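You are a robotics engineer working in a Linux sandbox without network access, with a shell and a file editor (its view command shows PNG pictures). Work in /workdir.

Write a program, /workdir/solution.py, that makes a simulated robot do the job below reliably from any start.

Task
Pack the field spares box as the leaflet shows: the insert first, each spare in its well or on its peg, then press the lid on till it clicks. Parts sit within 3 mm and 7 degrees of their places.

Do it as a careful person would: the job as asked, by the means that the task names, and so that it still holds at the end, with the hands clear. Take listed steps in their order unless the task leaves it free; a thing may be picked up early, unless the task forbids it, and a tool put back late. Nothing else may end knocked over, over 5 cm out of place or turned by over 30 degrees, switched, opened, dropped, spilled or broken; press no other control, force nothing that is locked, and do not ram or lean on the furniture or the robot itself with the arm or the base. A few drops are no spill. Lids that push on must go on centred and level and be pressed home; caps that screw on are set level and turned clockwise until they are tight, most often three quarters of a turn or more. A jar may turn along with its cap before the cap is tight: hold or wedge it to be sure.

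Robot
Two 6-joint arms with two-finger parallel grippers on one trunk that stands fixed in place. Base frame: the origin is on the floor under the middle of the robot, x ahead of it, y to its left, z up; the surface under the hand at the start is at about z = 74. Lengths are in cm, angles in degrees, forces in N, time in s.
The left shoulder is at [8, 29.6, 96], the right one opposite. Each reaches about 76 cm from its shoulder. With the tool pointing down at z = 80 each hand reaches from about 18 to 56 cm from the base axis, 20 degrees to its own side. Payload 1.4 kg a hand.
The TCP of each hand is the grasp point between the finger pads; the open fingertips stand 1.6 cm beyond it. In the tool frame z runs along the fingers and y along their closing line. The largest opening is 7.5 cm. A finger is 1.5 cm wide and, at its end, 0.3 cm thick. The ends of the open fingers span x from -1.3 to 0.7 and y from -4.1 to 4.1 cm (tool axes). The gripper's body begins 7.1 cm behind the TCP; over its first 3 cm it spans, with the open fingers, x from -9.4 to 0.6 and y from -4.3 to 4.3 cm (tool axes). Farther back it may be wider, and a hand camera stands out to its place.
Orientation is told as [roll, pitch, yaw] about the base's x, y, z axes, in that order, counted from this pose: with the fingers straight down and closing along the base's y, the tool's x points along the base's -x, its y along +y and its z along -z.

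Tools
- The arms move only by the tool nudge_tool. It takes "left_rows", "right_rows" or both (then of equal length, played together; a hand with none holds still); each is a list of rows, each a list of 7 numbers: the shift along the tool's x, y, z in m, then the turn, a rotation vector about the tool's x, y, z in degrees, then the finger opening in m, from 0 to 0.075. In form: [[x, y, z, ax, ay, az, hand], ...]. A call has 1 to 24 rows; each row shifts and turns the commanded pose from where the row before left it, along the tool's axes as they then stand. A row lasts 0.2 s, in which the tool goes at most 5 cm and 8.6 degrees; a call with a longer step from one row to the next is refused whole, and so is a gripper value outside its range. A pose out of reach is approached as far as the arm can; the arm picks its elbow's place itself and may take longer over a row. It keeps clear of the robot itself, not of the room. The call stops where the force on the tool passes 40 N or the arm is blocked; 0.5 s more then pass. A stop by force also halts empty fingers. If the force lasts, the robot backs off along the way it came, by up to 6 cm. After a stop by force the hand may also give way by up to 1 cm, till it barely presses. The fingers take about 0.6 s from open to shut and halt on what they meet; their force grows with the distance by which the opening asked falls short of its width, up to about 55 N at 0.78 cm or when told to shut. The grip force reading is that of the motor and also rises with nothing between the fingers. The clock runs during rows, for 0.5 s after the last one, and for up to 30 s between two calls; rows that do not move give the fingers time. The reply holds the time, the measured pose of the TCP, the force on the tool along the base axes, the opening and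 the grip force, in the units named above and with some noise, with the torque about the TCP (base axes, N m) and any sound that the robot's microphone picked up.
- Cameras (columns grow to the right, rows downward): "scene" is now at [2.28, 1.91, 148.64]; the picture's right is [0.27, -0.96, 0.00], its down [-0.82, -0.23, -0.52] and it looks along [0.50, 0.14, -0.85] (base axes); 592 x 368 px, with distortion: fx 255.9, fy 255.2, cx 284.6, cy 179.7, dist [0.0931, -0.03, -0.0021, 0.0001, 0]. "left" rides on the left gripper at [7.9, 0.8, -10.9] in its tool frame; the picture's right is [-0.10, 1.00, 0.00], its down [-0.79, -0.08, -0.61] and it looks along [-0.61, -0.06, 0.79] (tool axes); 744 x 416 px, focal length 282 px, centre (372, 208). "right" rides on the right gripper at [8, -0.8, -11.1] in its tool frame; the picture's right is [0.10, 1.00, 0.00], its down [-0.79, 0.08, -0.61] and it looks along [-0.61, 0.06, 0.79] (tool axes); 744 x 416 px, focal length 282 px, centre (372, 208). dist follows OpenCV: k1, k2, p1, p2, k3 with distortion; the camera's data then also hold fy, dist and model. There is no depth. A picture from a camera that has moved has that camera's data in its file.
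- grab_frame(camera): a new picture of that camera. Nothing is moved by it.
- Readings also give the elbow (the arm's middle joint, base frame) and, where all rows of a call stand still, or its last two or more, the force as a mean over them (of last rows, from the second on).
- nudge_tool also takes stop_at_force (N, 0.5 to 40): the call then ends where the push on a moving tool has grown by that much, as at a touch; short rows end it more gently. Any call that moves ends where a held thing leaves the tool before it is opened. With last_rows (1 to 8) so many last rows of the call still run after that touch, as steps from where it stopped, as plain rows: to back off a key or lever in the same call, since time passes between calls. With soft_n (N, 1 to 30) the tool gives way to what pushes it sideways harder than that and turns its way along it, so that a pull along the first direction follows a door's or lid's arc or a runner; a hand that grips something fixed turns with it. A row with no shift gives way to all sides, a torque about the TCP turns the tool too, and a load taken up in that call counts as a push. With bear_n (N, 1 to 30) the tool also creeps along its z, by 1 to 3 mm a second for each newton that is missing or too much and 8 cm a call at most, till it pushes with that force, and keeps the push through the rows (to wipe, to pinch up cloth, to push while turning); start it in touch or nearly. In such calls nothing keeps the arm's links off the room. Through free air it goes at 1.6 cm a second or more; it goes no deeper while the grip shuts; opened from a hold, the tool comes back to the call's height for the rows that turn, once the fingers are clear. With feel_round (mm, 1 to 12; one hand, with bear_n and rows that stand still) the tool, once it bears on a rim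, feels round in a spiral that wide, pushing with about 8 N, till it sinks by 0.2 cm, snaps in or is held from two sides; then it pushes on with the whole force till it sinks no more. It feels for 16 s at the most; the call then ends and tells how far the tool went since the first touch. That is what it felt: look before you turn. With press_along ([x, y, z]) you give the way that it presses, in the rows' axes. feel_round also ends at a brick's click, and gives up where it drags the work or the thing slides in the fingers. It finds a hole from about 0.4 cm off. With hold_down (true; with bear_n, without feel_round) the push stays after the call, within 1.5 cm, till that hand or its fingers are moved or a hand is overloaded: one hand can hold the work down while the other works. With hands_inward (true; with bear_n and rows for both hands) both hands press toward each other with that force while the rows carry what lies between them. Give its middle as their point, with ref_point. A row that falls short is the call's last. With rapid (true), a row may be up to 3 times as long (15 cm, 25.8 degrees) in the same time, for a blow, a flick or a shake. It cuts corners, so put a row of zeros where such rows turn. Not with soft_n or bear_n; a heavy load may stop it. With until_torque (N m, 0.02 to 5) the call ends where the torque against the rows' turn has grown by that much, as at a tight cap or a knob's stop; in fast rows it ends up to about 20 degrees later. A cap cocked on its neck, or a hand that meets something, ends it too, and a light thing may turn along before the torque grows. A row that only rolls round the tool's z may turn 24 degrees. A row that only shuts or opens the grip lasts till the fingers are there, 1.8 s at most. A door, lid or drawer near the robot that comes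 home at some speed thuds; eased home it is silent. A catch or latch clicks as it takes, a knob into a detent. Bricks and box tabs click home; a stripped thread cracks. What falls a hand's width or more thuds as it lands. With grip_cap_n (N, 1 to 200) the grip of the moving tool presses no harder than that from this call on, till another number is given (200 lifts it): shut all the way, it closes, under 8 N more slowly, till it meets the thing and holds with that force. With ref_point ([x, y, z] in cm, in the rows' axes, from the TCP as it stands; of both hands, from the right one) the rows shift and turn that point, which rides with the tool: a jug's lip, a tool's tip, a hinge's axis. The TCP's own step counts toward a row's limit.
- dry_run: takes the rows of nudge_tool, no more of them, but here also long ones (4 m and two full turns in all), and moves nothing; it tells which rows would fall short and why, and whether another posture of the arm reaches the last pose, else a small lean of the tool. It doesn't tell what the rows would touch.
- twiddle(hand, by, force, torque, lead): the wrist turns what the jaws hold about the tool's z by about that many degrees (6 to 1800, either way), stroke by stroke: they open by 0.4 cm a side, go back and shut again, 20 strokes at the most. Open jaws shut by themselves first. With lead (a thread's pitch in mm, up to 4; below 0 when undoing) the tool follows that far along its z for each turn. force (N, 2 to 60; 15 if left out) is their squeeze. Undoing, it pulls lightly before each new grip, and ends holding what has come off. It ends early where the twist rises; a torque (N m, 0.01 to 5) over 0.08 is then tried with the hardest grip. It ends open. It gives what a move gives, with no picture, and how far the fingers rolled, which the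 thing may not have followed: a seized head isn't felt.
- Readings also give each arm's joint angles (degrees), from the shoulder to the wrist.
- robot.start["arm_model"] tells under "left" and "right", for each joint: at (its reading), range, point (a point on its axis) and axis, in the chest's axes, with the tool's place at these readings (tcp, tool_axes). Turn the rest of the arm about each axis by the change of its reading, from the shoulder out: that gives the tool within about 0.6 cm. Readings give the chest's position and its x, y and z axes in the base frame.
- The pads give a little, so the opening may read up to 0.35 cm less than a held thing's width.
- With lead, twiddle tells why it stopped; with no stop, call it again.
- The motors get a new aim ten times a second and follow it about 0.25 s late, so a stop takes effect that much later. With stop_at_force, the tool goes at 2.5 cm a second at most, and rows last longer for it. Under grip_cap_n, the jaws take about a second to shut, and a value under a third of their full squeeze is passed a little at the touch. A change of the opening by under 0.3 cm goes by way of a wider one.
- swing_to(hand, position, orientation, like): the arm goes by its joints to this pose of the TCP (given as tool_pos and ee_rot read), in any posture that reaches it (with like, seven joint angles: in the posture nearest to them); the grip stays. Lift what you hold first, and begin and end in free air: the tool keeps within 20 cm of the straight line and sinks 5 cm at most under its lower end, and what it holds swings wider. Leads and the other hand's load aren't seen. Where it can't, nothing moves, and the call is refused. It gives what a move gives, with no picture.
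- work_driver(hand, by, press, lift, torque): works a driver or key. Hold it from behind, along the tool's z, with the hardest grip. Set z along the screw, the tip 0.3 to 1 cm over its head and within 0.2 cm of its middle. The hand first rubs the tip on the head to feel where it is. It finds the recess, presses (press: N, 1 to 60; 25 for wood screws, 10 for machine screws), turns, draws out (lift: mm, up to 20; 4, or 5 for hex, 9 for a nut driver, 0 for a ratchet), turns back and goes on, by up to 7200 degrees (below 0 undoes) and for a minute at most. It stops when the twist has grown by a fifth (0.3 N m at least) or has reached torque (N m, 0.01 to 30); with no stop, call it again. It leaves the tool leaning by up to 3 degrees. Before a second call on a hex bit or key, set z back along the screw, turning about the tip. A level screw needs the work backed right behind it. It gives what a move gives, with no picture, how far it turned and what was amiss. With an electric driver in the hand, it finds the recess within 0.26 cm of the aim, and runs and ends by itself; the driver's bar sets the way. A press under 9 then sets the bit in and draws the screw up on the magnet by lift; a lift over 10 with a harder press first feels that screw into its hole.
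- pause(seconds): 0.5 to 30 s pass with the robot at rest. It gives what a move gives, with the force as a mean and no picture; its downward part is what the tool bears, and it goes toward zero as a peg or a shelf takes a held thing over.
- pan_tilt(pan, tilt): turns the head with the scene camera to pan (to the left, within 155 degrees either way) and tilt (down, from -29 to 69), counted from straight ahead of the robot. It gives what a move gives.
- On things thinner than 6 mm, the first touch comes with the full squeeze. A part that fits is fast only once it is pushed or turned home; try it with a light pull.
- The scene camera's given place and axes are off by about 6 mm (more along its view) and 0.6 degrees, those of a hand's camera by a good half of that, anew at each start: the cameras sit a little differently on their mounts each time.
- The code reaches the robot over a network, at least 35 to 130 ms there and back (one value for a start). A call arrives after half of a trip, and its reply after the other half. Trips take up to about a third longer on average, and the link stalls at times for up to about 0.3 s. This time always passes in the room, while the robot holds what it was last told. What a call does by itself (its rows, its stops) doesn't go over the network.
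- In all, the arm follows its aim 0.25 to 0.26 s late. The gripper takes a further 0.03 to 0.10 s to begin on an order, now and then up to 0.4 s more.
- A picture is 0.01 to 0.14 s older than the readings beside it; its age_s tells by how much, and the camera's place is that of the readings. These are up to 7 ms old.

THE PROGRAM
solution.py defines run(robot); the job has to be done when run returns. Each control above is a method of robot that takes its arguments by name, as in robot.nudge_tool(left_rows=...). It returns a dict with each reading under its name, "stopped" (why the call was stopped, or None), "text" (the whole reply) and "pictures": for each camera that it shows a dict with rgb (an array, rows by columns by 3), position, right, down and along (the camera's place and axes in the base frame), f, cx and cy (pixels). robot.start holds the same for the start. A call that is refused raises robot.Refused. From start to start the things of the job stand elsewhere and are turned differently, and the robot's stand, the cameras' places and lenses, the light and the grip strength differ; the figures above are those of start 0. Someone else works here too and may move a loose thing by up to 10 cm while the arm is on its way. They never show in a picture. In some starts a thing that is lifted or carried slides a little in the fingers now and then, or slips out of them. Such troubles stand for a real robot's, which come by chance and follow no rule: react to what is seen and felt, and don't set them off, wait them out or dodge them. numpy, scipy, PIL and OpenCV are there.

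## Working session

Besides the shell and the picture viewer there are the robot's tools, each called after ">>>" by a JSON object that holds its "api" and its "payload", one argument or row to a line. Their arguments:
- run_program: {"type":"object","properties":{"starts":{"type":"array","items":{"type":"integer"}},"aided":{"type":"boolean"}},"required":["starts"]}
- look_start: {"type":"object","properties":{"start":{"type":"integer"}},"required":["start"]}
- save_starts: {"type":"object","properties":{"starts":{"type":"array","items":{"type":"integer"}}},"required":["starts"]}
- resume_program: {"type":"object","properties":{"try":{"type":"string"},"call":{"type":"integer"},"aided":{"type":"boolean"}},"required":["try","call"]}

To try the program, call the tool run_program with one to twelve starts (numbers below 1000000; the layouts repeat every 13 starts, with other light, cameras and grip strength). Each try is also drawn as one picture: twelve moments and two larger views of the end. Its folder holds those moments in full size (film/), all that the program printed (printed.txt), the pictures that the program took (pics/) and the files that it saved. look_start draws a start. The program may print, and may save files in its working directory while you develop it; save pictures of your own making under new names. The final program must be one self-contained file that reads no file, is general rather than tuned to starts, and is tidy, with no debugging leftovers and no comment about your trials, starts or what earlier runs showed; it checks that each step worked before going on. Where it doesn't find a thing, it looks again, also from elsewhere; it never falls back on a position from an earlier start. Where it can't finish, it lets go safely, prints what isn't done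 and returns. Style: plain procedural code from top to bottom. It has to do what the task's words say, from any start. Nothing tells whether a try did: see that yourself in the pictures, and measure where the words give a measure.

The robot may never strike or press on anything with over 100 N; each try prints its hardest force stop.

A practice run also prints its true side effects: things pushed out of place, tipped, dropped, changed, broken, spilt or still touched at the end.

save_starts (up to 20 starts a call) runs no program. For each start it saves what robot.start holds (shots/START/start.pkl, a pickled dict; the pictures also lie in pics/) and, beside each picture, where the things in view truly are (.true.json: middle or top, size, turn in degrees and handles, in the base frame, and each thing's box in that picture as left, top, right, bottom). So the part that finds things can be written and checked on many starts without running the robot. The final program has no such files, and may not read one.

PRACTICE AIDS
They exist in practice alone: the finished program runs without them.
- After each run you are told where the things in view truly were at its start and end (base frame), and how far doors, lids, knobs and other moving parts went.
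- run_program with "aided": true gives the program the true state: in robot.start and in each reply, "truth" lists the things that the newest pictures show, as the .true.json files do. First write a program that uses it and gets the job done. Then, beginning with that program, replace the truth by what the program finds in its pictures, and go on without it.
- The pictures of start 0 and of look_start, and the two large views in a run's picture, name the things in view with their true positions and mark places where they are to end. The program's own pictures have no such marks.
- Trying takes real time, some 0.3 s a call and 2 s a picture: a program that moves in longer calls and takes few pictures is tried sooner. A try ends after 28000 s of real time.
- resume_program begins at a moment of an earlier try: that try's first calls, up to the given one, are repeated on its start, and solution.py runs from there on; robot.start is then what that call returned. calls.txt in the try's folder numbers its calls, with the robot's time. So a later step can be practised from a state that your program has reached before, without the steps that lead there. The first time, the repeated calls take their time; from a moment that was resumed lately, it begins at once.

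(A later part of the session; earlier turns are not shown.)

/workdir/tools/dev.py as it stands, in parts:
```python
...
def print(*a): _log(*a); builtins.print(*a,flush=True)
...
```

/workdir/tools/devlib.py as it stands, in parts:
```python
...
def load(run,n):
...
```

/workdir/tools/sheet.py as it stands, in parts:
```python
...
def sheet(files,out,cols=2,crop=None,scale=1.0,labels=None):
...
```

```bash
cd /workdir && cat runs/039_start133/printed.txt; echo; cat runs/039_start136/printed.txt; tail -30 runs/039_start133/calls.txt | cut -c1-200; cat runs/039_start133/pics/$(ls runs/039_start133/pics | grep json | tail -1)
```

```text
Setback with the lid: not seen to sit right: primer
The lid has clicked home.

Setback with the pot: it is not where it was
Setback with the pot: stopped in row 1 (left hand): the held thing left the tool; the commanded pose is now the measured one
The lid has clicked home.
924 1166.3 s nudge_tool
925 1167.5 s nudge_tool
926 1167.7 s grab_frame
927 1170.8 s nudge_tool
928 1171.6 s swing_to
929 1171.8 s grab_frame
930 1173.7 s nudge_tool
931 1174.6 s nudge_tool
932 1174.8 s grab_frame
933 1176.5 s nudge_tool
934 1177.3 s nudge_tool
935 1178.2 s nudge_tool
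936 1179.0 s nudge_tool
937 1179.9 s nudge_tool
938 1180.8 s nudge_tool
939 1181.6 s nudge_tool
940 1182.5 s nudge_tool
941 1183.8 s nudge_tool
942 1185.1 s nudge_tool
943 1186.3 s nudge_tool
944 1187.6 s nudge_tool
945 1188.9 s nudge_tool
946 1190.1 s nudge_tool
947 1191.4 s nudge_tool
948 1192.7 s nudge_tool
949 1194.0 s nudge_tool
950 1195.6 s nudge_tool
951 1195.8 s grab_frame
952 1201.2 s nudge_tool
953 1202.1 s swing_to
{"position": [36.34, 20.48, 95.0], "right": [0.3839, 0.923, 0.0281], "down": [0.6048, -0.2743, 0.7477], "along": [0.6977, -0.2701, -0.6634], "f": 281.9, "cx": 372.0, "cy": 208.0, "age_s": 0.094}
```

```bash
cd /workdir && export OMP_NUM_THREADS=1 OPENBLAS_NUM_THREADS=1 && cat tools/sheet.py && cat > /tmp/t40.py <<'P'
import sys,glob,json,os,cv2,numpy as np
B={133:(44.9,17.4),134:(41.1,28.6),135:(38.6,17.1),136:(58.5,21.9),137:(54.8,23.5),138:(53.1,8.9),139:(50.2,14.4),140:(38,10.1),141:(40.5,13.8),142:(54.6,26.1)}
for s,b in B.items():
    P=np.r_[b,78]; out=[]
    fs=sorted(glob.glob(f'runs/039_start{s}/pics/*.png'),key=lambda f:int(os.path.basename(f).split('_')[0]))
    for f in fs[-24:]:
        n=os.path.basename(f)[:-4]
        j=json.load(open(f[:-4]+'.json')); d=P-j['position']; z=d@j['along']
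        u,v=j['cx']+j['f']*(d@j['right'])/z, j['cy']+j['f']*(d@j['down'])/z
        if z>3 and 0<u<744 and 0<v<416: out.append(f'{n}(z{z:.0f},{u:.0f},{v:.0f})')
    print(s,' '.join(out))
P
python3 /tmp/t40.py
```

```text
import sys,cv2,numpy as np
def sheet(files,out,cols=2,crop=None,scale=1.0,labels=None):
    ims=[]
    for i,f in enumerate(files):
        im=cv2.imread(f) if isinstance(f,str) else f
        if crop: im=im[crop[1]:crop[3],crop[0]:crop[2]]
        if scale!=1: im=cv2.resize(im,None,fx=scale,fy=scale,interpolation=cv2.INTER_CUBIC)
        im=im.copy()
        cv2.putText(im,labels[i] if labels else str(i),(4,16),0,0.55,(0,255,255),1,cv2.LINE_AA)
        ims.append(im)
    h=max(i.shape[0] for i in ims); w=max(i.shape[1] for i in ims)
    rows=(len(ims)+cols-1)//cols
    S=np.zeros((rows*h,cols*w,3),np.uint8)
    for i,im in enumerate(ims):
        r,c=divmod(i,cols); S[r*h:r*h+im.shape[0],c*w:c*w+im.shape[1]]=im
    cv2.imwrite(out,S)
133 884_scene(z84,264,188) 887_left(z22,374,153) 889_left(z17,369,222) 892_left(z16,375,239) 897_left(z22,353,138) 900_left(z22,366,149) 902_left(z20,362,169) 904_left(z18,367,208) 908_left(z17,365,217) 916_left(z17,368,232) 921_left(z21,357,152) 924_left(z25,374,131) 945_left(z16,359,51) 947_left(z17,237,73) 950_left(z16,364,104) 962_left(z15,367,114) 981_left(z16,363,80) 985_left(z20,370,94) 988_left(z18,371,104) 1007_left(z20,371,100)
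134 808_left(z17,335,237) 821_left(z17,332,241) 830_left(z16,330,263) 840_left(z22,343,192) 843_left(z25,377,130) 895_left(z25,374,140) 910_left(z20,374,135) 912_left(z18,379,149) 921_left(z18,372,148) 925_left(z18,371,152) 945_left(z18,375,149) 948_left(z20,374,96) 950_left(z18,374,107) 971_left(z20,372,98)
135 732_left(z22,350,164) 735_left(z19,339,187) 737_left(z18,342,219) 746_left(z17,337,224) 759_left(z16,341,248) 768_left(z22,345,163) 771_left(z25,384,126) 792_left(z17,361,52) 794_left(z17,251,80) 800_left(z16,367,91) 808_left(z16,364,101) 811_left(z16,368,103) 815_left(z16,367,100) 834_left(z16,364,74) 837_left(z20,380,91) 839_left(z18,378,105) 860_left(z20,381,91)
136 1178_left(z26,374,137) 1184_right(z42,319,414) 1200_right(z41,322,408) 1203_right(z32,543,413) 1234_left(z25,381,130) 1251_left(z18,370,80) 1253_left(z18,257,85) 1259_left(z17,384,98) 1274_left(z17,378,111) 1284_left(z17,374,105) 1302_left(z17,374,105) 1305_left(z18,376,65) 1313_left(z17,378,87) 1332_left(z18,380,73)
137 846_left(z25,345,230) 865_left(z21,337,161) 869_left(z21,347,182) 871_left(z19,340,210) 877_left(z19,343,217) 887_left(z18,340,240) 895_left(z22,337,163) 898_left(z26,373,124) 920_left(z17,371,75) 922_left(z18,265,83) 925_left(z17,373,106) 929_left(z17,375,114) 948_left(z17,367,93) 951_left(z19,367,71) 955_left(z18,365,93) 977_left(z19,368,87)
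138 766_left(z14,406,50) 768_left(z13,424,76) 770_left(z12,438,124) 781_left(z12,433,129) 785_left(z12,434,125) 793_left(z11,439,167) 803_left(z14,416,30) 807_left(z25,380,130) 824_left(z17,379,68) 826_left(z18,264,79) 829_left(z16,371,107) 836_left(z16,375,112) 857_left(z17,373,80) 860_left(z19,371,74) 864_left(z17,372,84) 883_left(z19,372,73)
139 1024_left(z21,352,153) 1026_left(z19,335,176) 1028_left(z18,336,208) 1042_left(z18,331,213) 1051_left(z17,334,240) 1062_left(z21,343,146) 1065_left(z25,375,133) 1083_left(z17,371,66) 1085_left(z17,488,61) 1089_left(z16,362,101) 1098_left(z16,364,110) 1118_left(z16,364,82) 1121_left(z20,373,96) 1124_left(z18,372,109) 1143_left(z20,371,98)
140 747_right(z28,375,117) 754_left(z15,598,34) 762_left(z14,620,1) 766_left(z22,352,176) 768_left(z19,339,196) 770_left(z18,334,220) 781_left(z17,333,225) 793_left(z16,331,248) 802_left(z22,339,168) 805_left(z26,371,138) 829_left(z17,374,70) 831_left(z17,486,64) 835_left(z16,370,112) 841_left(z16,368,117) 861_left(z17,362,87) 865_left(z20,367,104) 867_left(z18,365,115) 887_left(z20,368,100)
141 904_right(z22,684,147) 921_right(z21,690,148) 924_right(z22,330,139) 927_right(z19,318,156) 931_right(z18,313,191) 955_right(z18,307,191) 969_right(z18,308,191) 983_right(z17,306,221) 993_right(z21,326,139) 1000_left(z25,376,128) 1026_left(z16,359,63) 1028_left(z16,477,45) 1032_left(z15,361,104) 1043_left(z15,363,112) 1062_left(z16,356,78) 1065_left(z20,361,103) 1067_left(z18,360,110) 1086_left(z20,363,103)
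142 800_left(z16,392,78) 804_left(z13,417,81) 808_left(z12,425,121) 816_left(z12,427,133) 826_left(z12,428,129) 829_left(z12,423,129) 842_left(z11,433,160) 852_left(z14,404,59) 855_left(z25,369,147) 885_left(z16,368,73) 887_left(z15,491,55) 891_left(z15,369,125) 895_left(z15,365,129) 904_left(z15,366,130) 924_left(z15,363,88) 927_left(z19,366,91) 930_left(z18,362,110) 951_left(z20,363,98)
```

```bash
cd /workdir && export OMP_NUM_THREADS=1 OPENBLAS_NUM_THREADS=1 && cat > /tmp/t41.py <<'P'
import sys,cv2
sys.path.insert(0,'/workdir/tools'); from sheet import sheet
N={133:924,134:895,135:771,136:1234,137:898,138:807,139:1065,140:805,141:1000,142:855}
items=list(N.items())
for k,(a,b) in enumerate(((0,6),(6,10))):
    fs=[f'runs/039_start{s}/pics/{n}_left.png' for s,n in items[a:b]]
    sheet(fs,f'view/c{k}.png',cols=3 if k==0 else 2,crop=(275,40,475,230),scale=3 if k==0 else 3.4,labels=[f'{s} #{n}' for s,n in items[a:b]])
P
python3 /tmp/t41.py
```

```text
(no output)
```

View /workdir/view/c0.png

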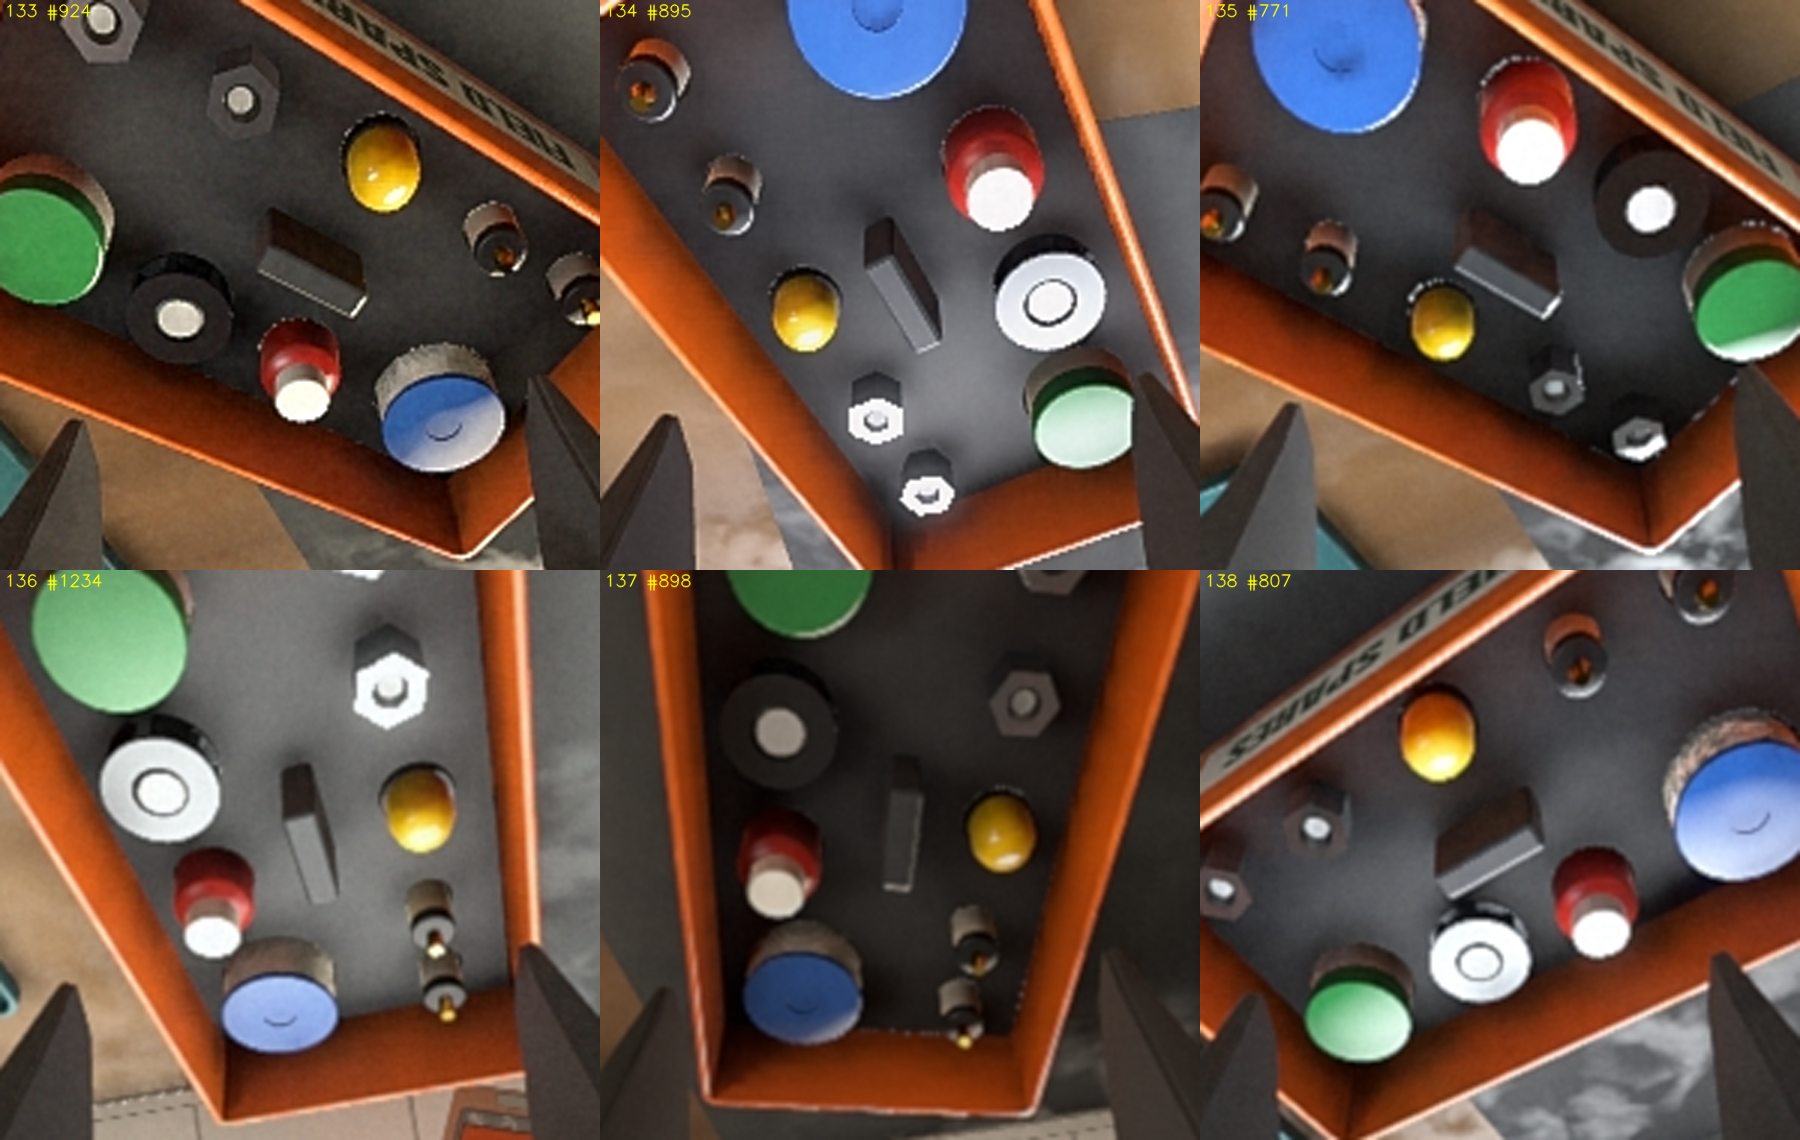

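View /workdir/view/c1.png

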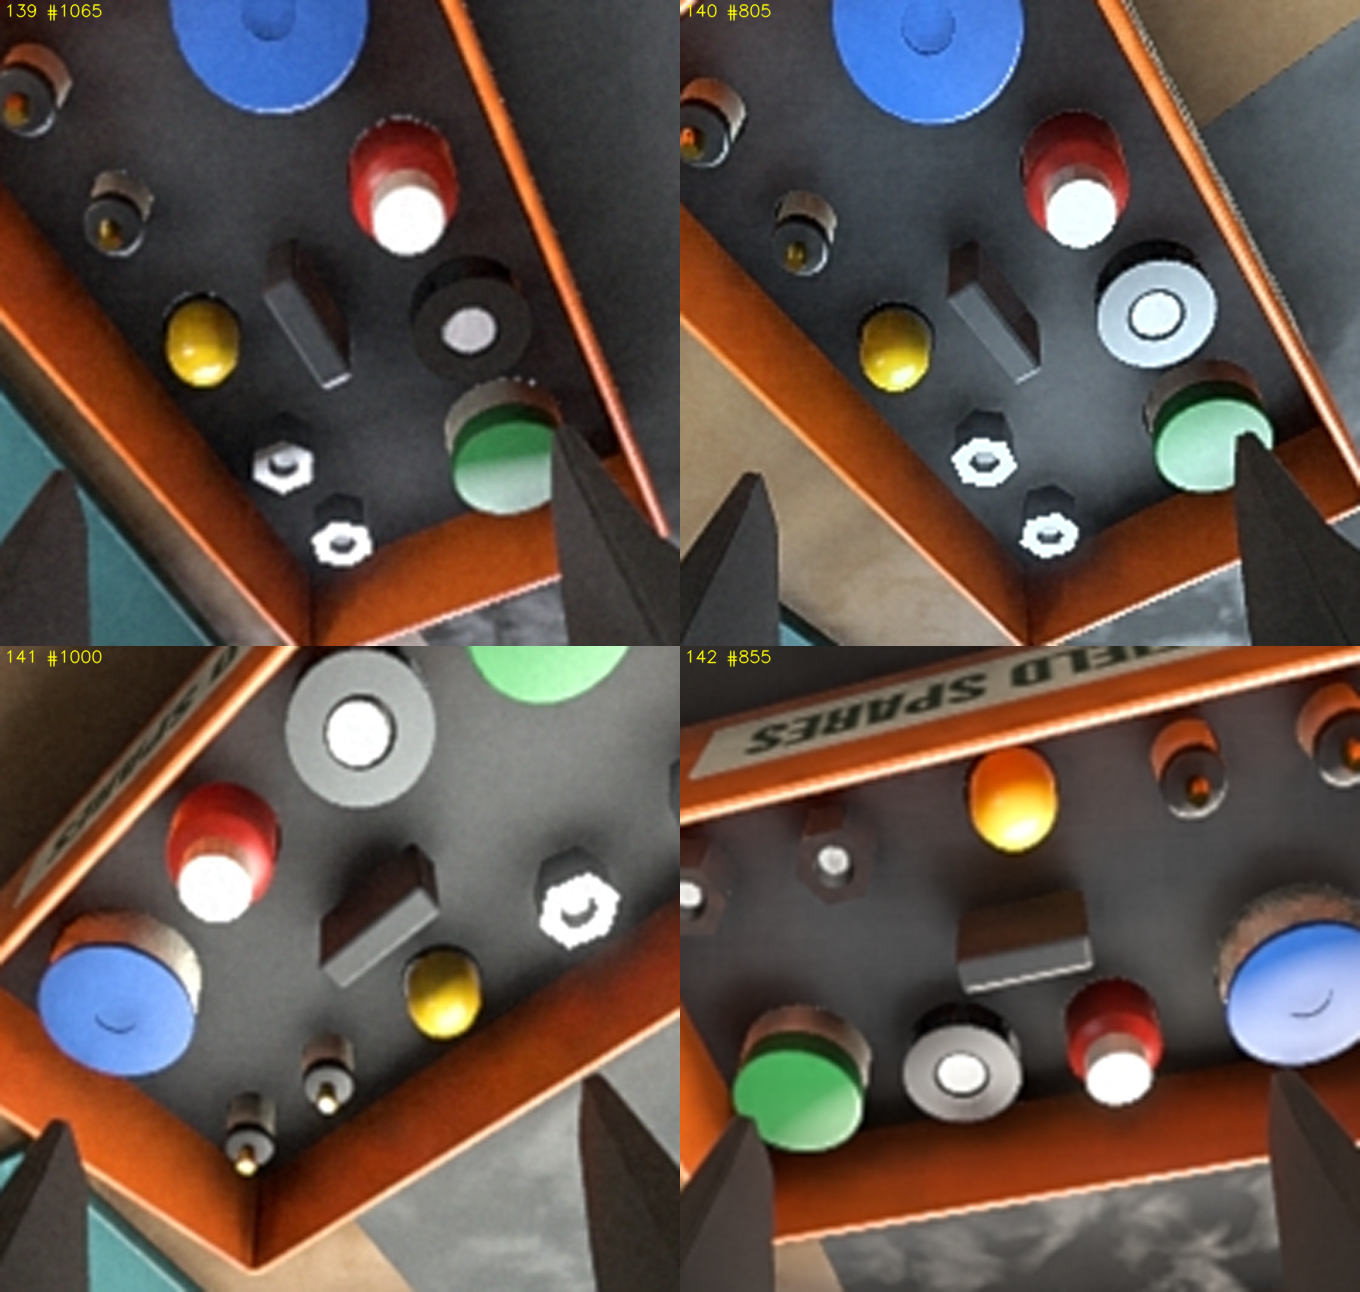

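```bash
cd /workdir && export OMP_NUM_THREADS=1 OPENBLAS_NUM_THREADS=1 && cat > /tmp/t41.py <<'P'
import sys,cv2
sys.path.insert(0,'/workdir/tools'); from sheet import sheet
N={133:924,134:895,135:771,136:1234,137:898,138:807,139:1065,140:805,141:1000,142:855}
items=list(N.items())
fs=[f'runs/039_start{s}/pics/{n}_left.png' for s,n in items]
sheet(fs,'view/c0.png',cols=4,crop=(240,0,520,225),scale=1.7,labels=[f'{s} #{n}' for s,n in items])
P
python3 /tmp/t41.py; ls runs/039_start133/pics | grep png | sort -n | tail -34 | tr '\n' ' '; echo; ls runs/039_start136/pics | grep png | sort -n | head -75 | tr '\n' ' '; grep -v "nudge_tool$\|grab_frame$\|swing_to$" runs/039_start136/calls.txt | head -20
```

```text
820_left.png 822_left.png 826_left.png 829_left.png 831_left.png 834_left.png 847_left.png 860_left.png 871_left.png 874_left.png 884_scene.png 887_left.png 889_left.png 892_left.png 897_left.png 900_left.png 902_left.png 904_left.png 908_left.png 916_left.png 921_left.png 924_left.png 928_left.png 930_left.png 934_left.png 942_left.png 945_left.png 947_left.png 950_left.png 962_left.png 981_left.png 985_left.png 988_left.png 1007_left.png 
000_left.png 000_right.png 000_scene.png 011_scene.png 016_right.png 020_right.png 027_left.png 031_left.png 035_left.png 037_left.png 044_left.png 050_left.png 054_left.png 056_left.png 062_left.png 076_left.png 086_left.png 096_left.png 106_left.png 113_left.png 123_left.png 130_left.png 139_left.png 152_left.png 157_left.png 160_left.png 163_left.png 178_scene.png 182_right.png 190_left.png 193_left.png 196_left.png 205_left.png 206_left.png 221_scene.png 225_right.png 233_left.png 235_left.png 239_left.png 247_left.png 252_left.png 256_left.png 258_left.png 277_left.png 281_left.png 287_left.png 300_left.png 324_left.png 333_left.png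 354_left.png 364_left.png 379_left.png 382_left.png 385_left.png 389_left.png 394_left.png 398_left.png 401_left.png 403_left.png 431_left.png 435_left.png 450_left.png 466_left.png 469_left.png 472_left.png 475_left.png 483_left.png 486_left.png 488_left.png 490_left.png 515_left.png 519_left.png 529_left.png 531_left.png 537_left.png 8 17.3 s pan_tilt
153 218.4 s pan_tilt
192 282.0 s pan_tilt
```

View /workdir/view/c0.png

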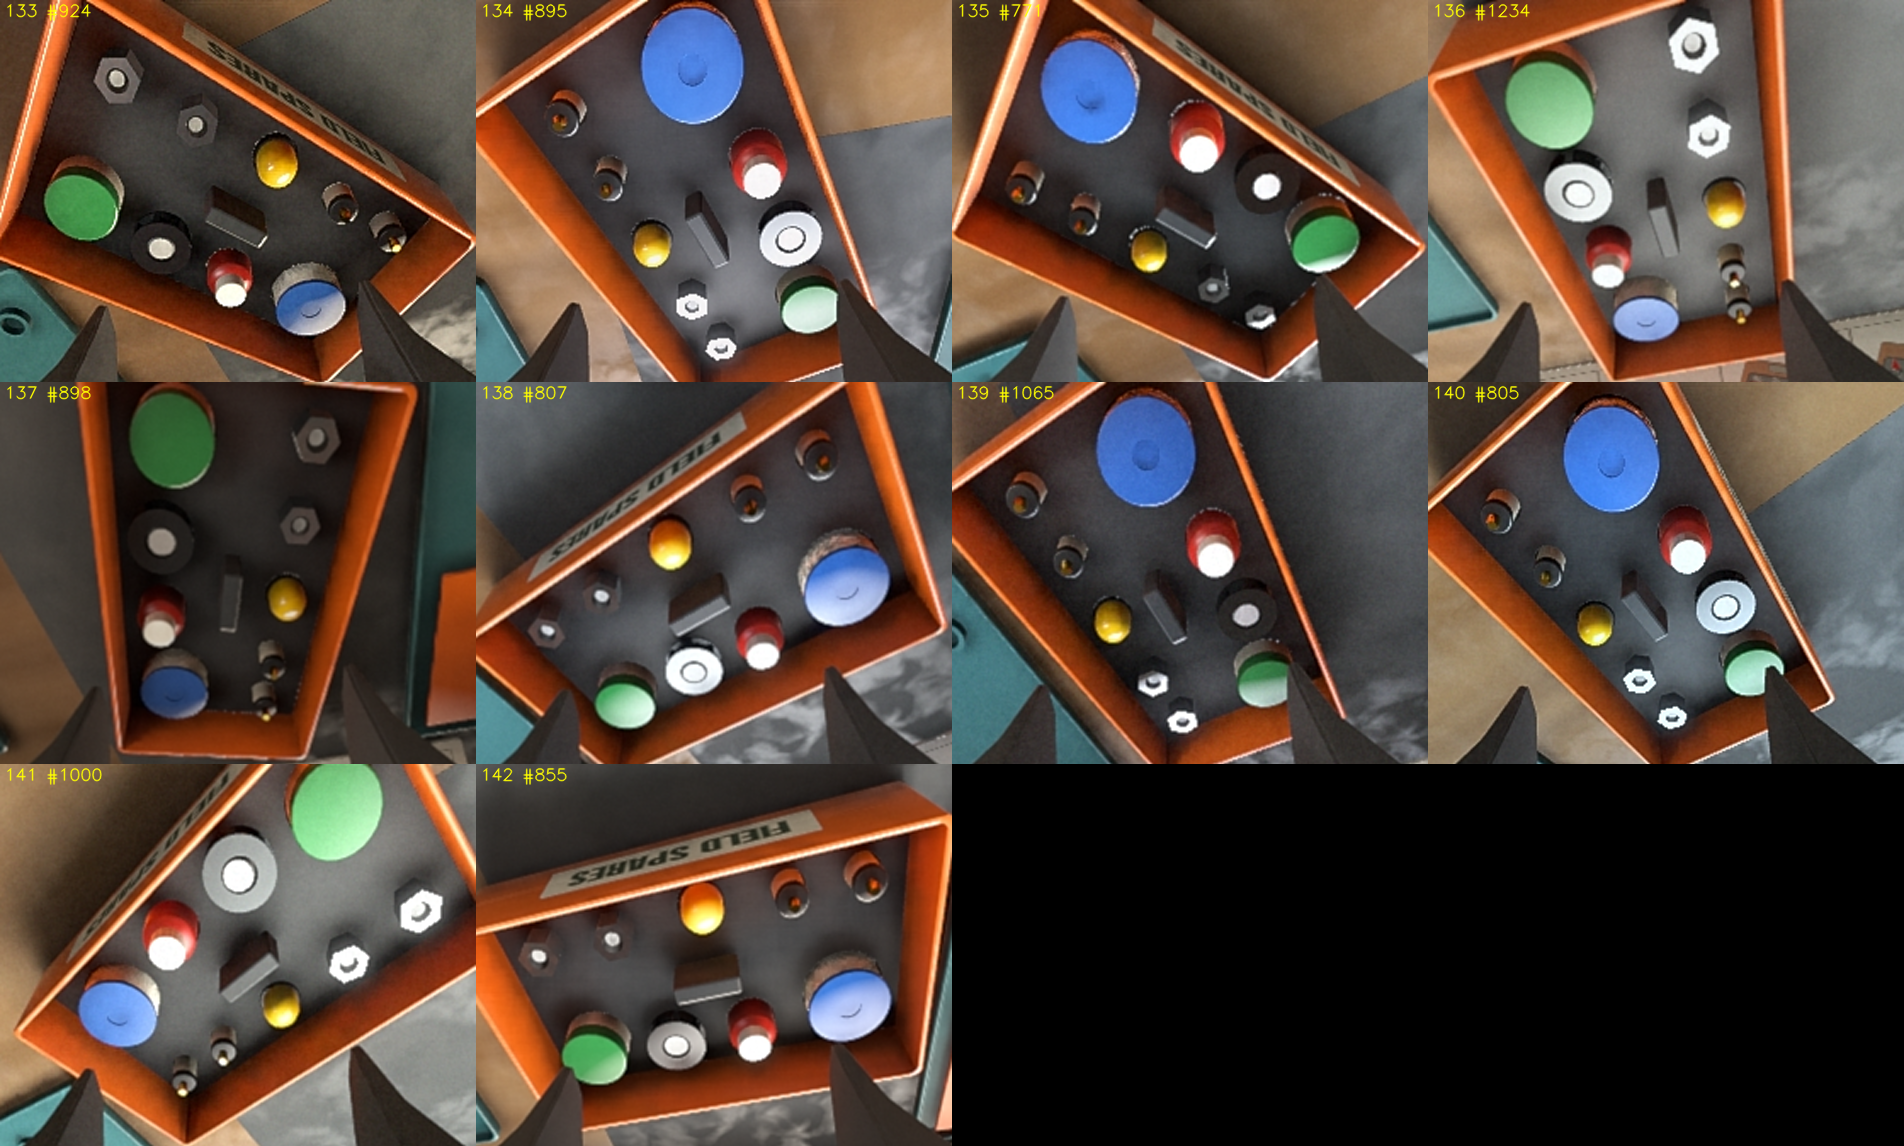

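View /workdir/runs/039_start136/film.png

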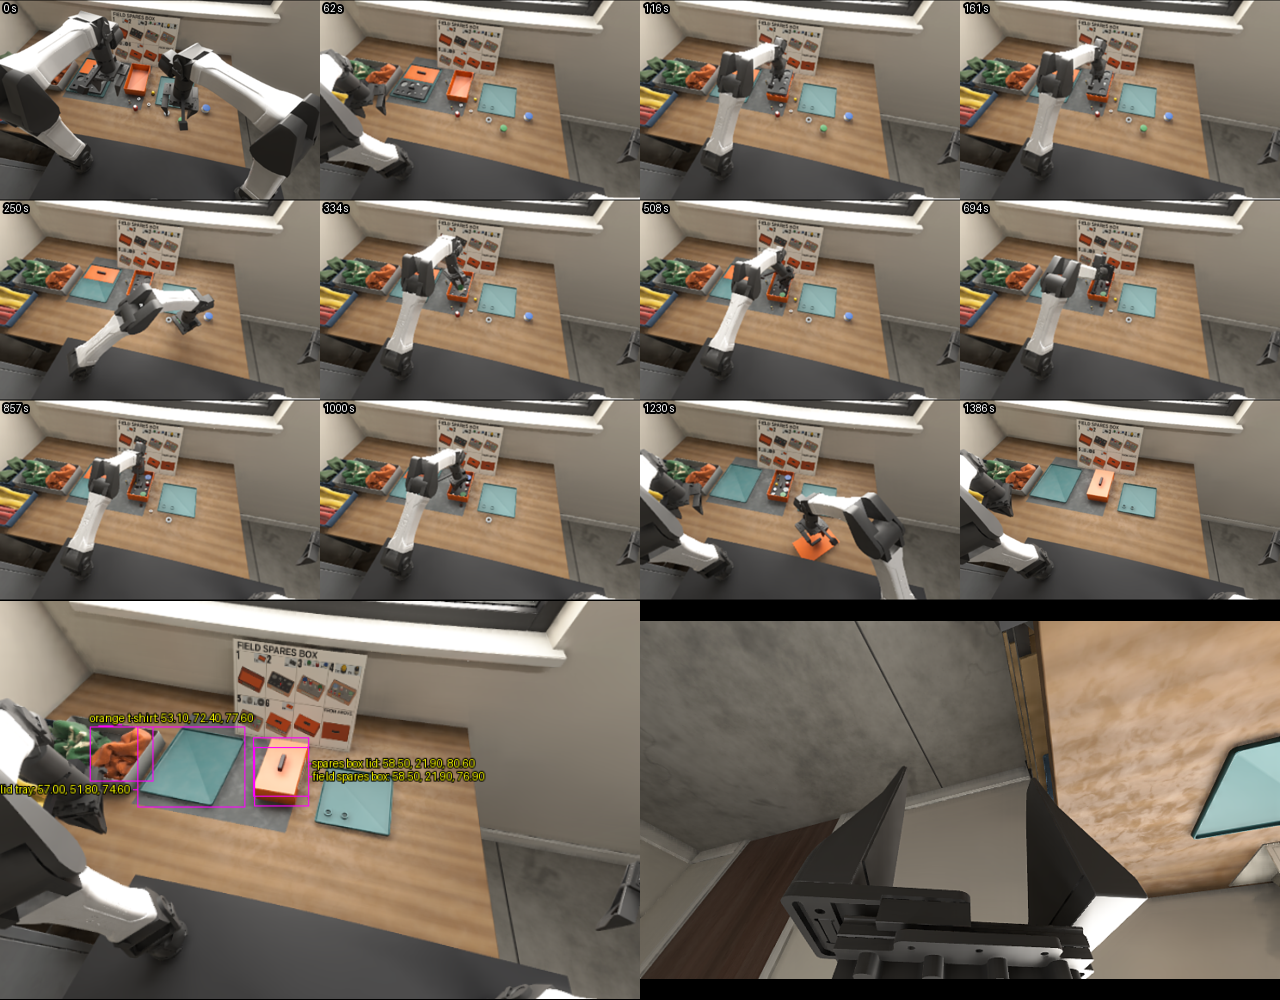

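```bash
cd /workdir && export OMP_NUM_THREADS=1 OPENBLAS_NUM_THREADS=1 && python3 - <<'P'
import sys
sys.path.insert(0,'/workdir/tools'); from sheet import sheet
n=['016_right','157_left','160_left','163_left','182_right','193_left','196_left','205_left','206_left','225_right','235_left','239_left']
sheet([f'runs/039_start136/pics/{k}.png' for k in n],'view/c0.png',cols=3,scale=0.8,labels=n)
n=['871_left','874_left','887_left','889_left','892_left','897_left','900_left','902_left','904_left','908_left','916_left','921_left']
sheet([f'runs/039_start133/pics/{k}.png' for k in n],'view/c1.png',cols=4,crop=(250,60,500,290),scale=1.8,labels=n)
P
```

```text
(no output)
```

View /workdir/view/c0.png

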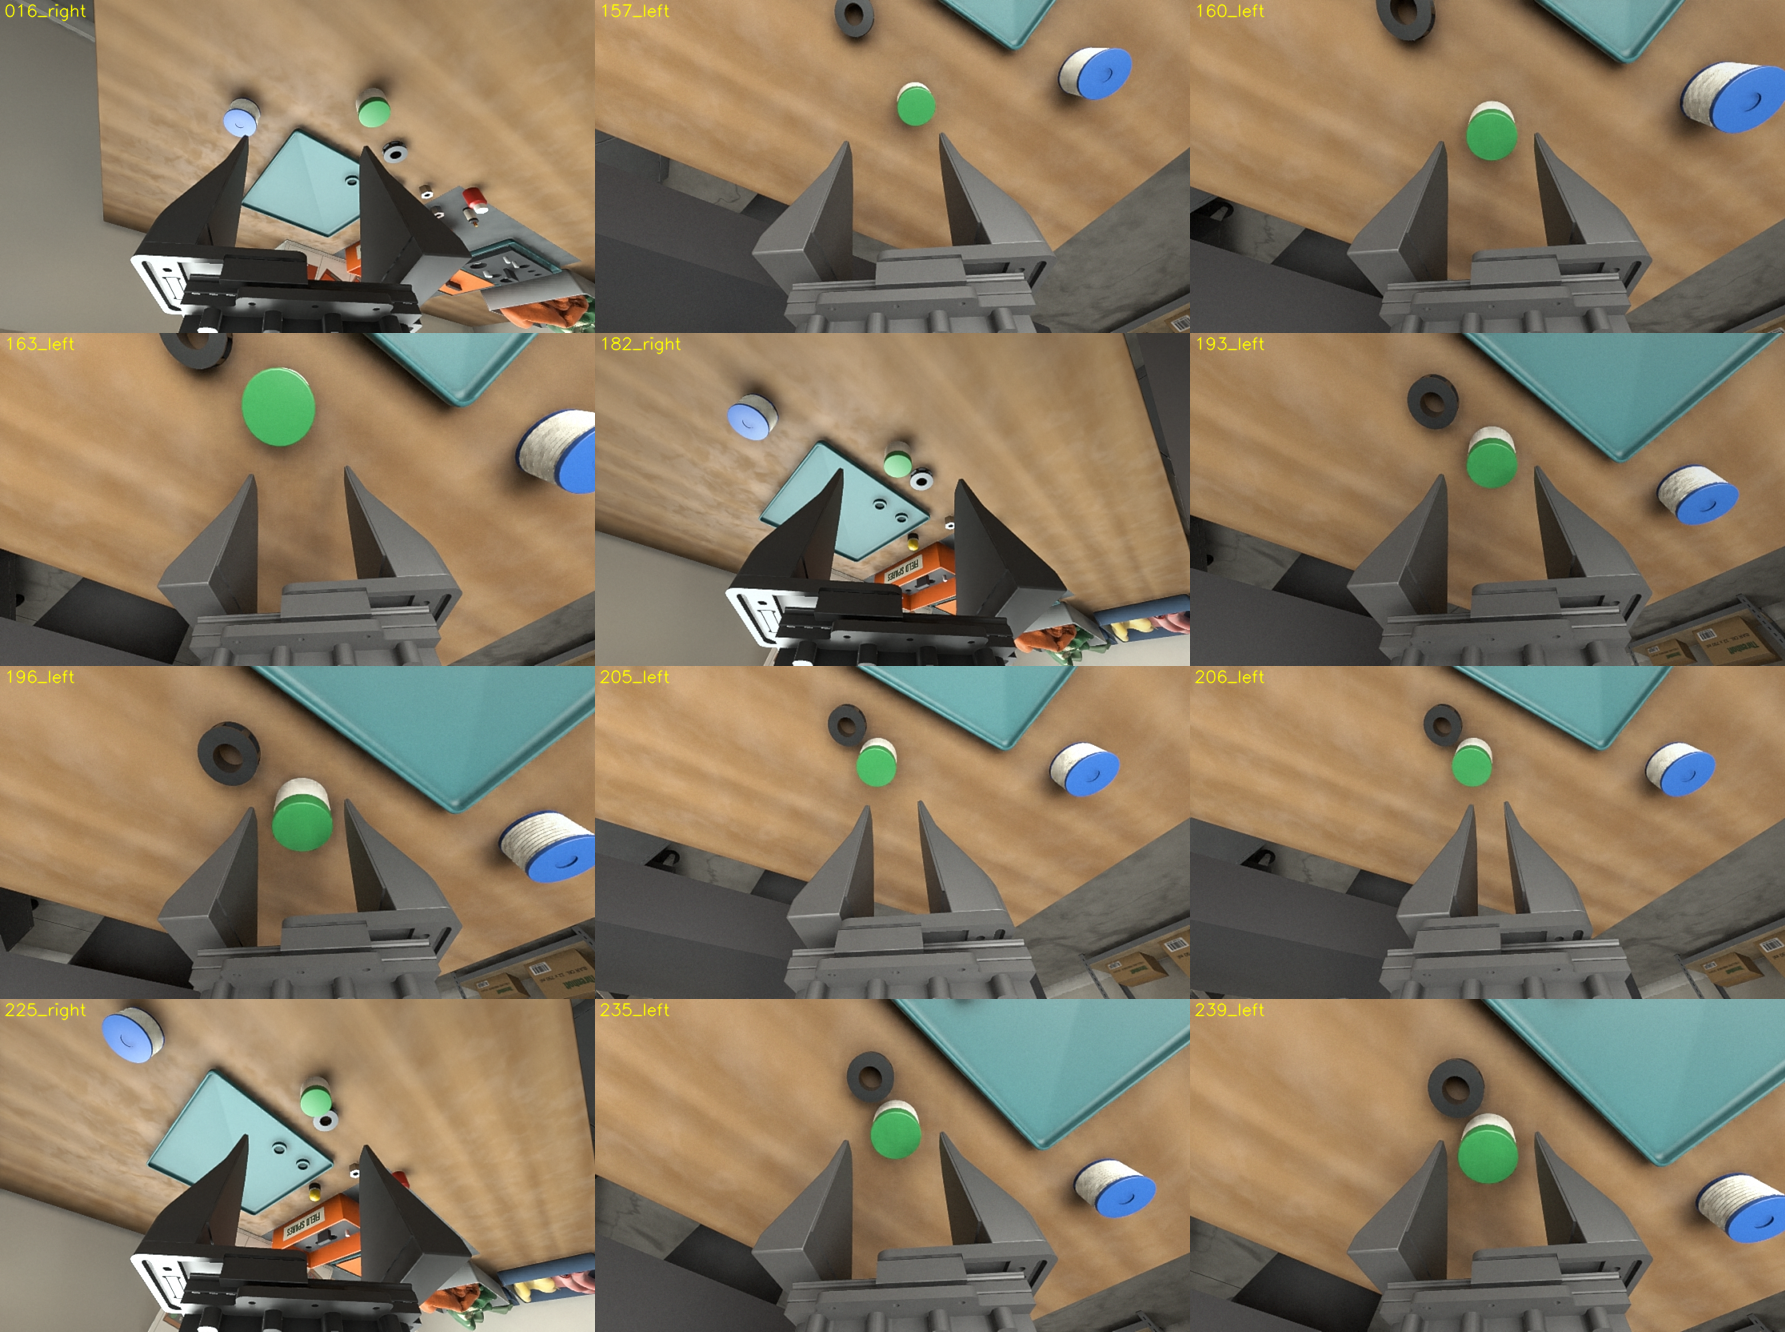

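View /workdir/view/c1.png

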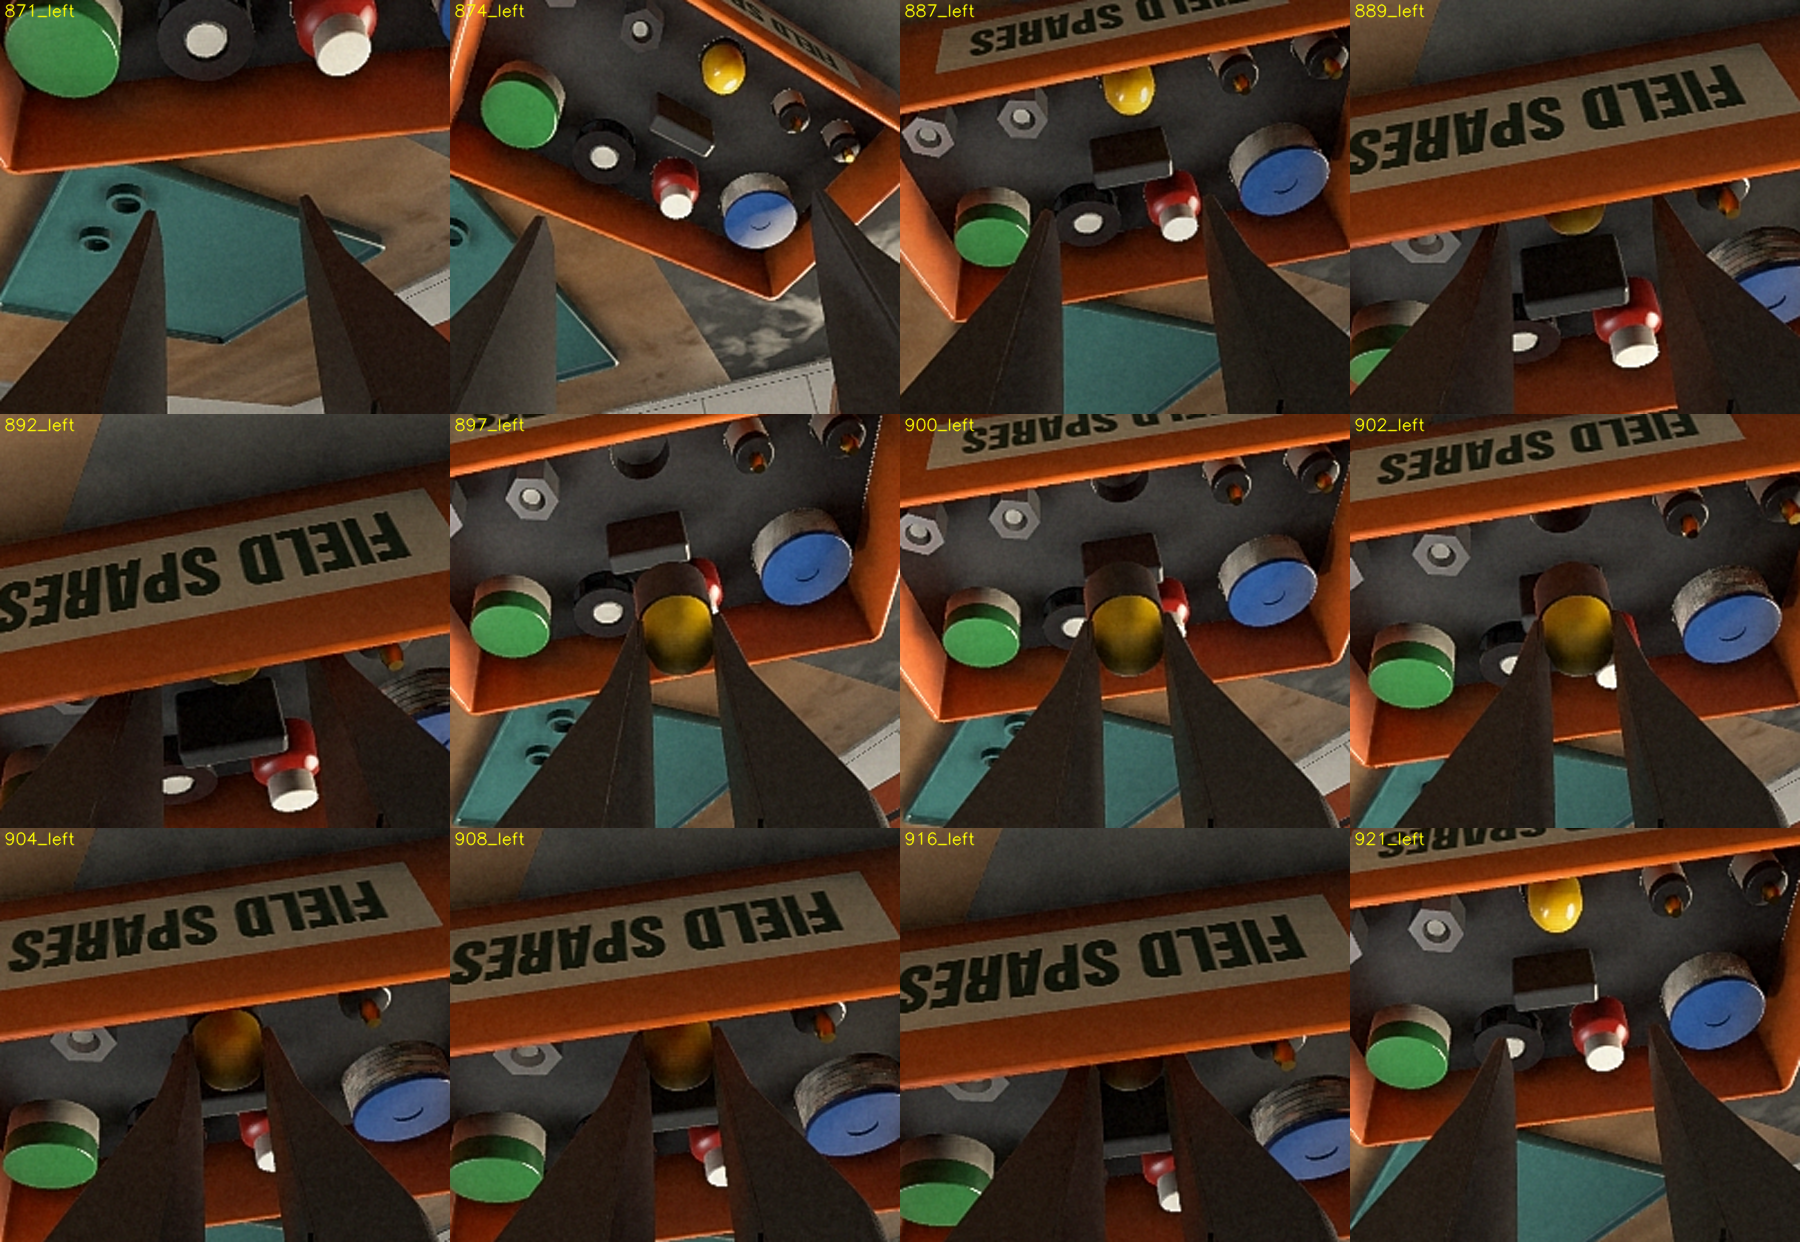

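```bash
cd /workdir && cat src/e_seeing.py | head -150
```

```text
# ---------------------------------------------------------------- keeping track of things

PAD = np.array([0.1, 0.0, 1.3])
SLIDE = np.diag(np.r_[0.35, 0.02, 0.6, np.radians([1, 7, 3])] ** 2)


def things():
    """The things whose places are known, the large ones first and the trays last."""
    names = [name for name, frame in FRAMES.items() if 'kind' in frame and not is_lost(name)]
    return sorted(names, key=lambda name: (name.endswith('tray'), -FRAMES[name]['model']['radius']))


def held_by(hand):
    return [name for name in things() if FRAMES[name]['parent'] == hand]


def slack(name):
    """The covariance of how a thing may have shifted: in the fingers, in its seat or on the table."""
    frame = FRAMES[name]
    if frame['parent'] in ARMS:
        at_pads = adjoint(inverse(frame['pose']) @ shift(*PAD))
        return at_pads @ SLIDE @ at_pads.T + doubt(0, 0, 0, 12 * (frame['kind'] == 'nut'))
    if frame['parent'] is None:
        return doubt(0.5, 0.02, 0.1, 4, room_axes(frame['pose']))
    return doubt(0.12, 0.05, 0.3, 0.5) if name in LARGE else doubt(0.1, 0.25, 7, 10)


def fit_frames(shot, names, extra=0):
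    """Fits these frames' models as one rigid group, from where they are believed to be."""
    pose, slope = between(shot['camera'], names[0])
    group = [(FRAMES[name]['model'], between(names[0], name)[0]) for name in names]
    result = fit(shot, group, pose, slope @ STATE['cov'] @ slope.T + extra, scenery(shot, names))
    return result and dict(result, slope=slope)


def shows(result, name):
    """Whether enough of a thing is in the picture to judge by."""
    least = 20 if FRAMES[name]['parent'] in ARMS else 45
    return result is not None and (result['share'] > 0.4 or result['distinct'] >= least)


def colours_agree(result, name):
    """Steel in the fingers or on its peg mirrors the box, so its colour does not count there."""
    mirrors = FRAMES[name]['kind'] in ON_PEG and FRAMES[name]['parent'] is not None
    return mirrors or result['colour_match'] > 0.3 or len(result['spots']) < 6


def credit(result, name):
    """How well a fit's edges match; nothing if it is too far from what was expected or has the wrong colours."""
    if not shows(result, name) or result['surprise'] > (12 if FRAMES[name]['parent'] in ARMS else 25):
        return 0
    return result['edge_match'] * (colours_agree(result, name) or result['edge_match'] > 0.7)


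def follow(shot, name):
    """Finds a thing again, in its place or clearly shifted from it, and learns from it.
    Gives 'seen', or 'missing' if it should have shown plainly, else 'hidden'."""
    result = fit_frames(shot, [name])
    shot['fits'][name] = result  # DEV
    if not shows(result, name):
        return 'hidden'
    plain, match = result['share'] > 0.65 or result['distinct'] > 100, credit(result, name)
    if match < 0.7 and (name in LARGE or result['pose'][2, 3] < 35) and (plain or result['distinct'] >= 20):
        tries = [(1, 0.5 if plain else 0.65)]
        if match <= 0.4 and name in SPARES and FRAMES[name]['parent'] in ARMS:
            tries.append((4, 0.7))
        for scale, least in tries:
            shifted = fit_frames(shot, [name], scale * slack(name))
            if credit(shifted, name) > max(least, (match + 0.2) * (match > 0.4)):
                result, match = shifted, credit(shifted, name)
                shot['fits'][name] = result  # DEV
                loosen(name, scale * slack(name))
                break
    if match <= 0.4:
        return 'missing' if plain else 'hidden'
    trust = 0.02 if name.endswith('tray') else 1
    learn(result['slope'], trust * result['information'], trust * result['pull'])
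    return 'seen'


def find_fingers(shot, hand):
    """Learns from the empty fingers how the camera sits on the hand."""
    result = fit_frames(shot, [hand])
    shot['fits'][hand] = result  # DEV
    if result and result['edge_match'] > 0.5 and result['surprise'] < 40:
        learn(result['slope'], result['information'] / 4, result['pull'] / 4)


def find_bearings(shot):
    """While a camera's aim is still vague, sets it roughly by all that it shows."""
    names = [name for name in things() if FRAMES[name]['parent'] not in ARMS]
    if names:
        slope = between(shot['camera'], names[0])[1][3:]
        if np.trace(slope @ STATE['cov'] @ slope.T) > np.radians(2.5) ** 2:
            result = fit_frames(shot, names)
            if not result or result['edge_match'] < 0.35 or result['distinct'] < 100:
                return False
            learn(result['slope'], result['information'] / 50, result['pull'] / 50)
    return True


def digest(camera, picture):
    """Updates the estimate by a picture; the shot that comes back tells what was seen in it."""
    shot = dict(prepare(camera, picture), status={})
    shot['fits'] = {}  # DEV
    if camera not in ARMS:
        set_frame(shot['camera'], None, read_camera(picture), doubt(0.4, 0.9, 0.5, 0.5))
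    elif not held_by(camera):
        find_fingers(shot, camera)
    shot['aimed'] = find_bearings(shot)
    if shot['aimed']:
        for name in things():
            shot['status'][name] = follow(shot, name)
    return shot


def listen(reply):
    STATE['clicked'] |= any(sound in reply['text'].lower() for sound in ('click', 'snap'))


def look(robot, camera):
    reply = robot.grab_frame(camera=camera)
    listen(reply)
    return digest(camera, reply['pictures'][camera])
```

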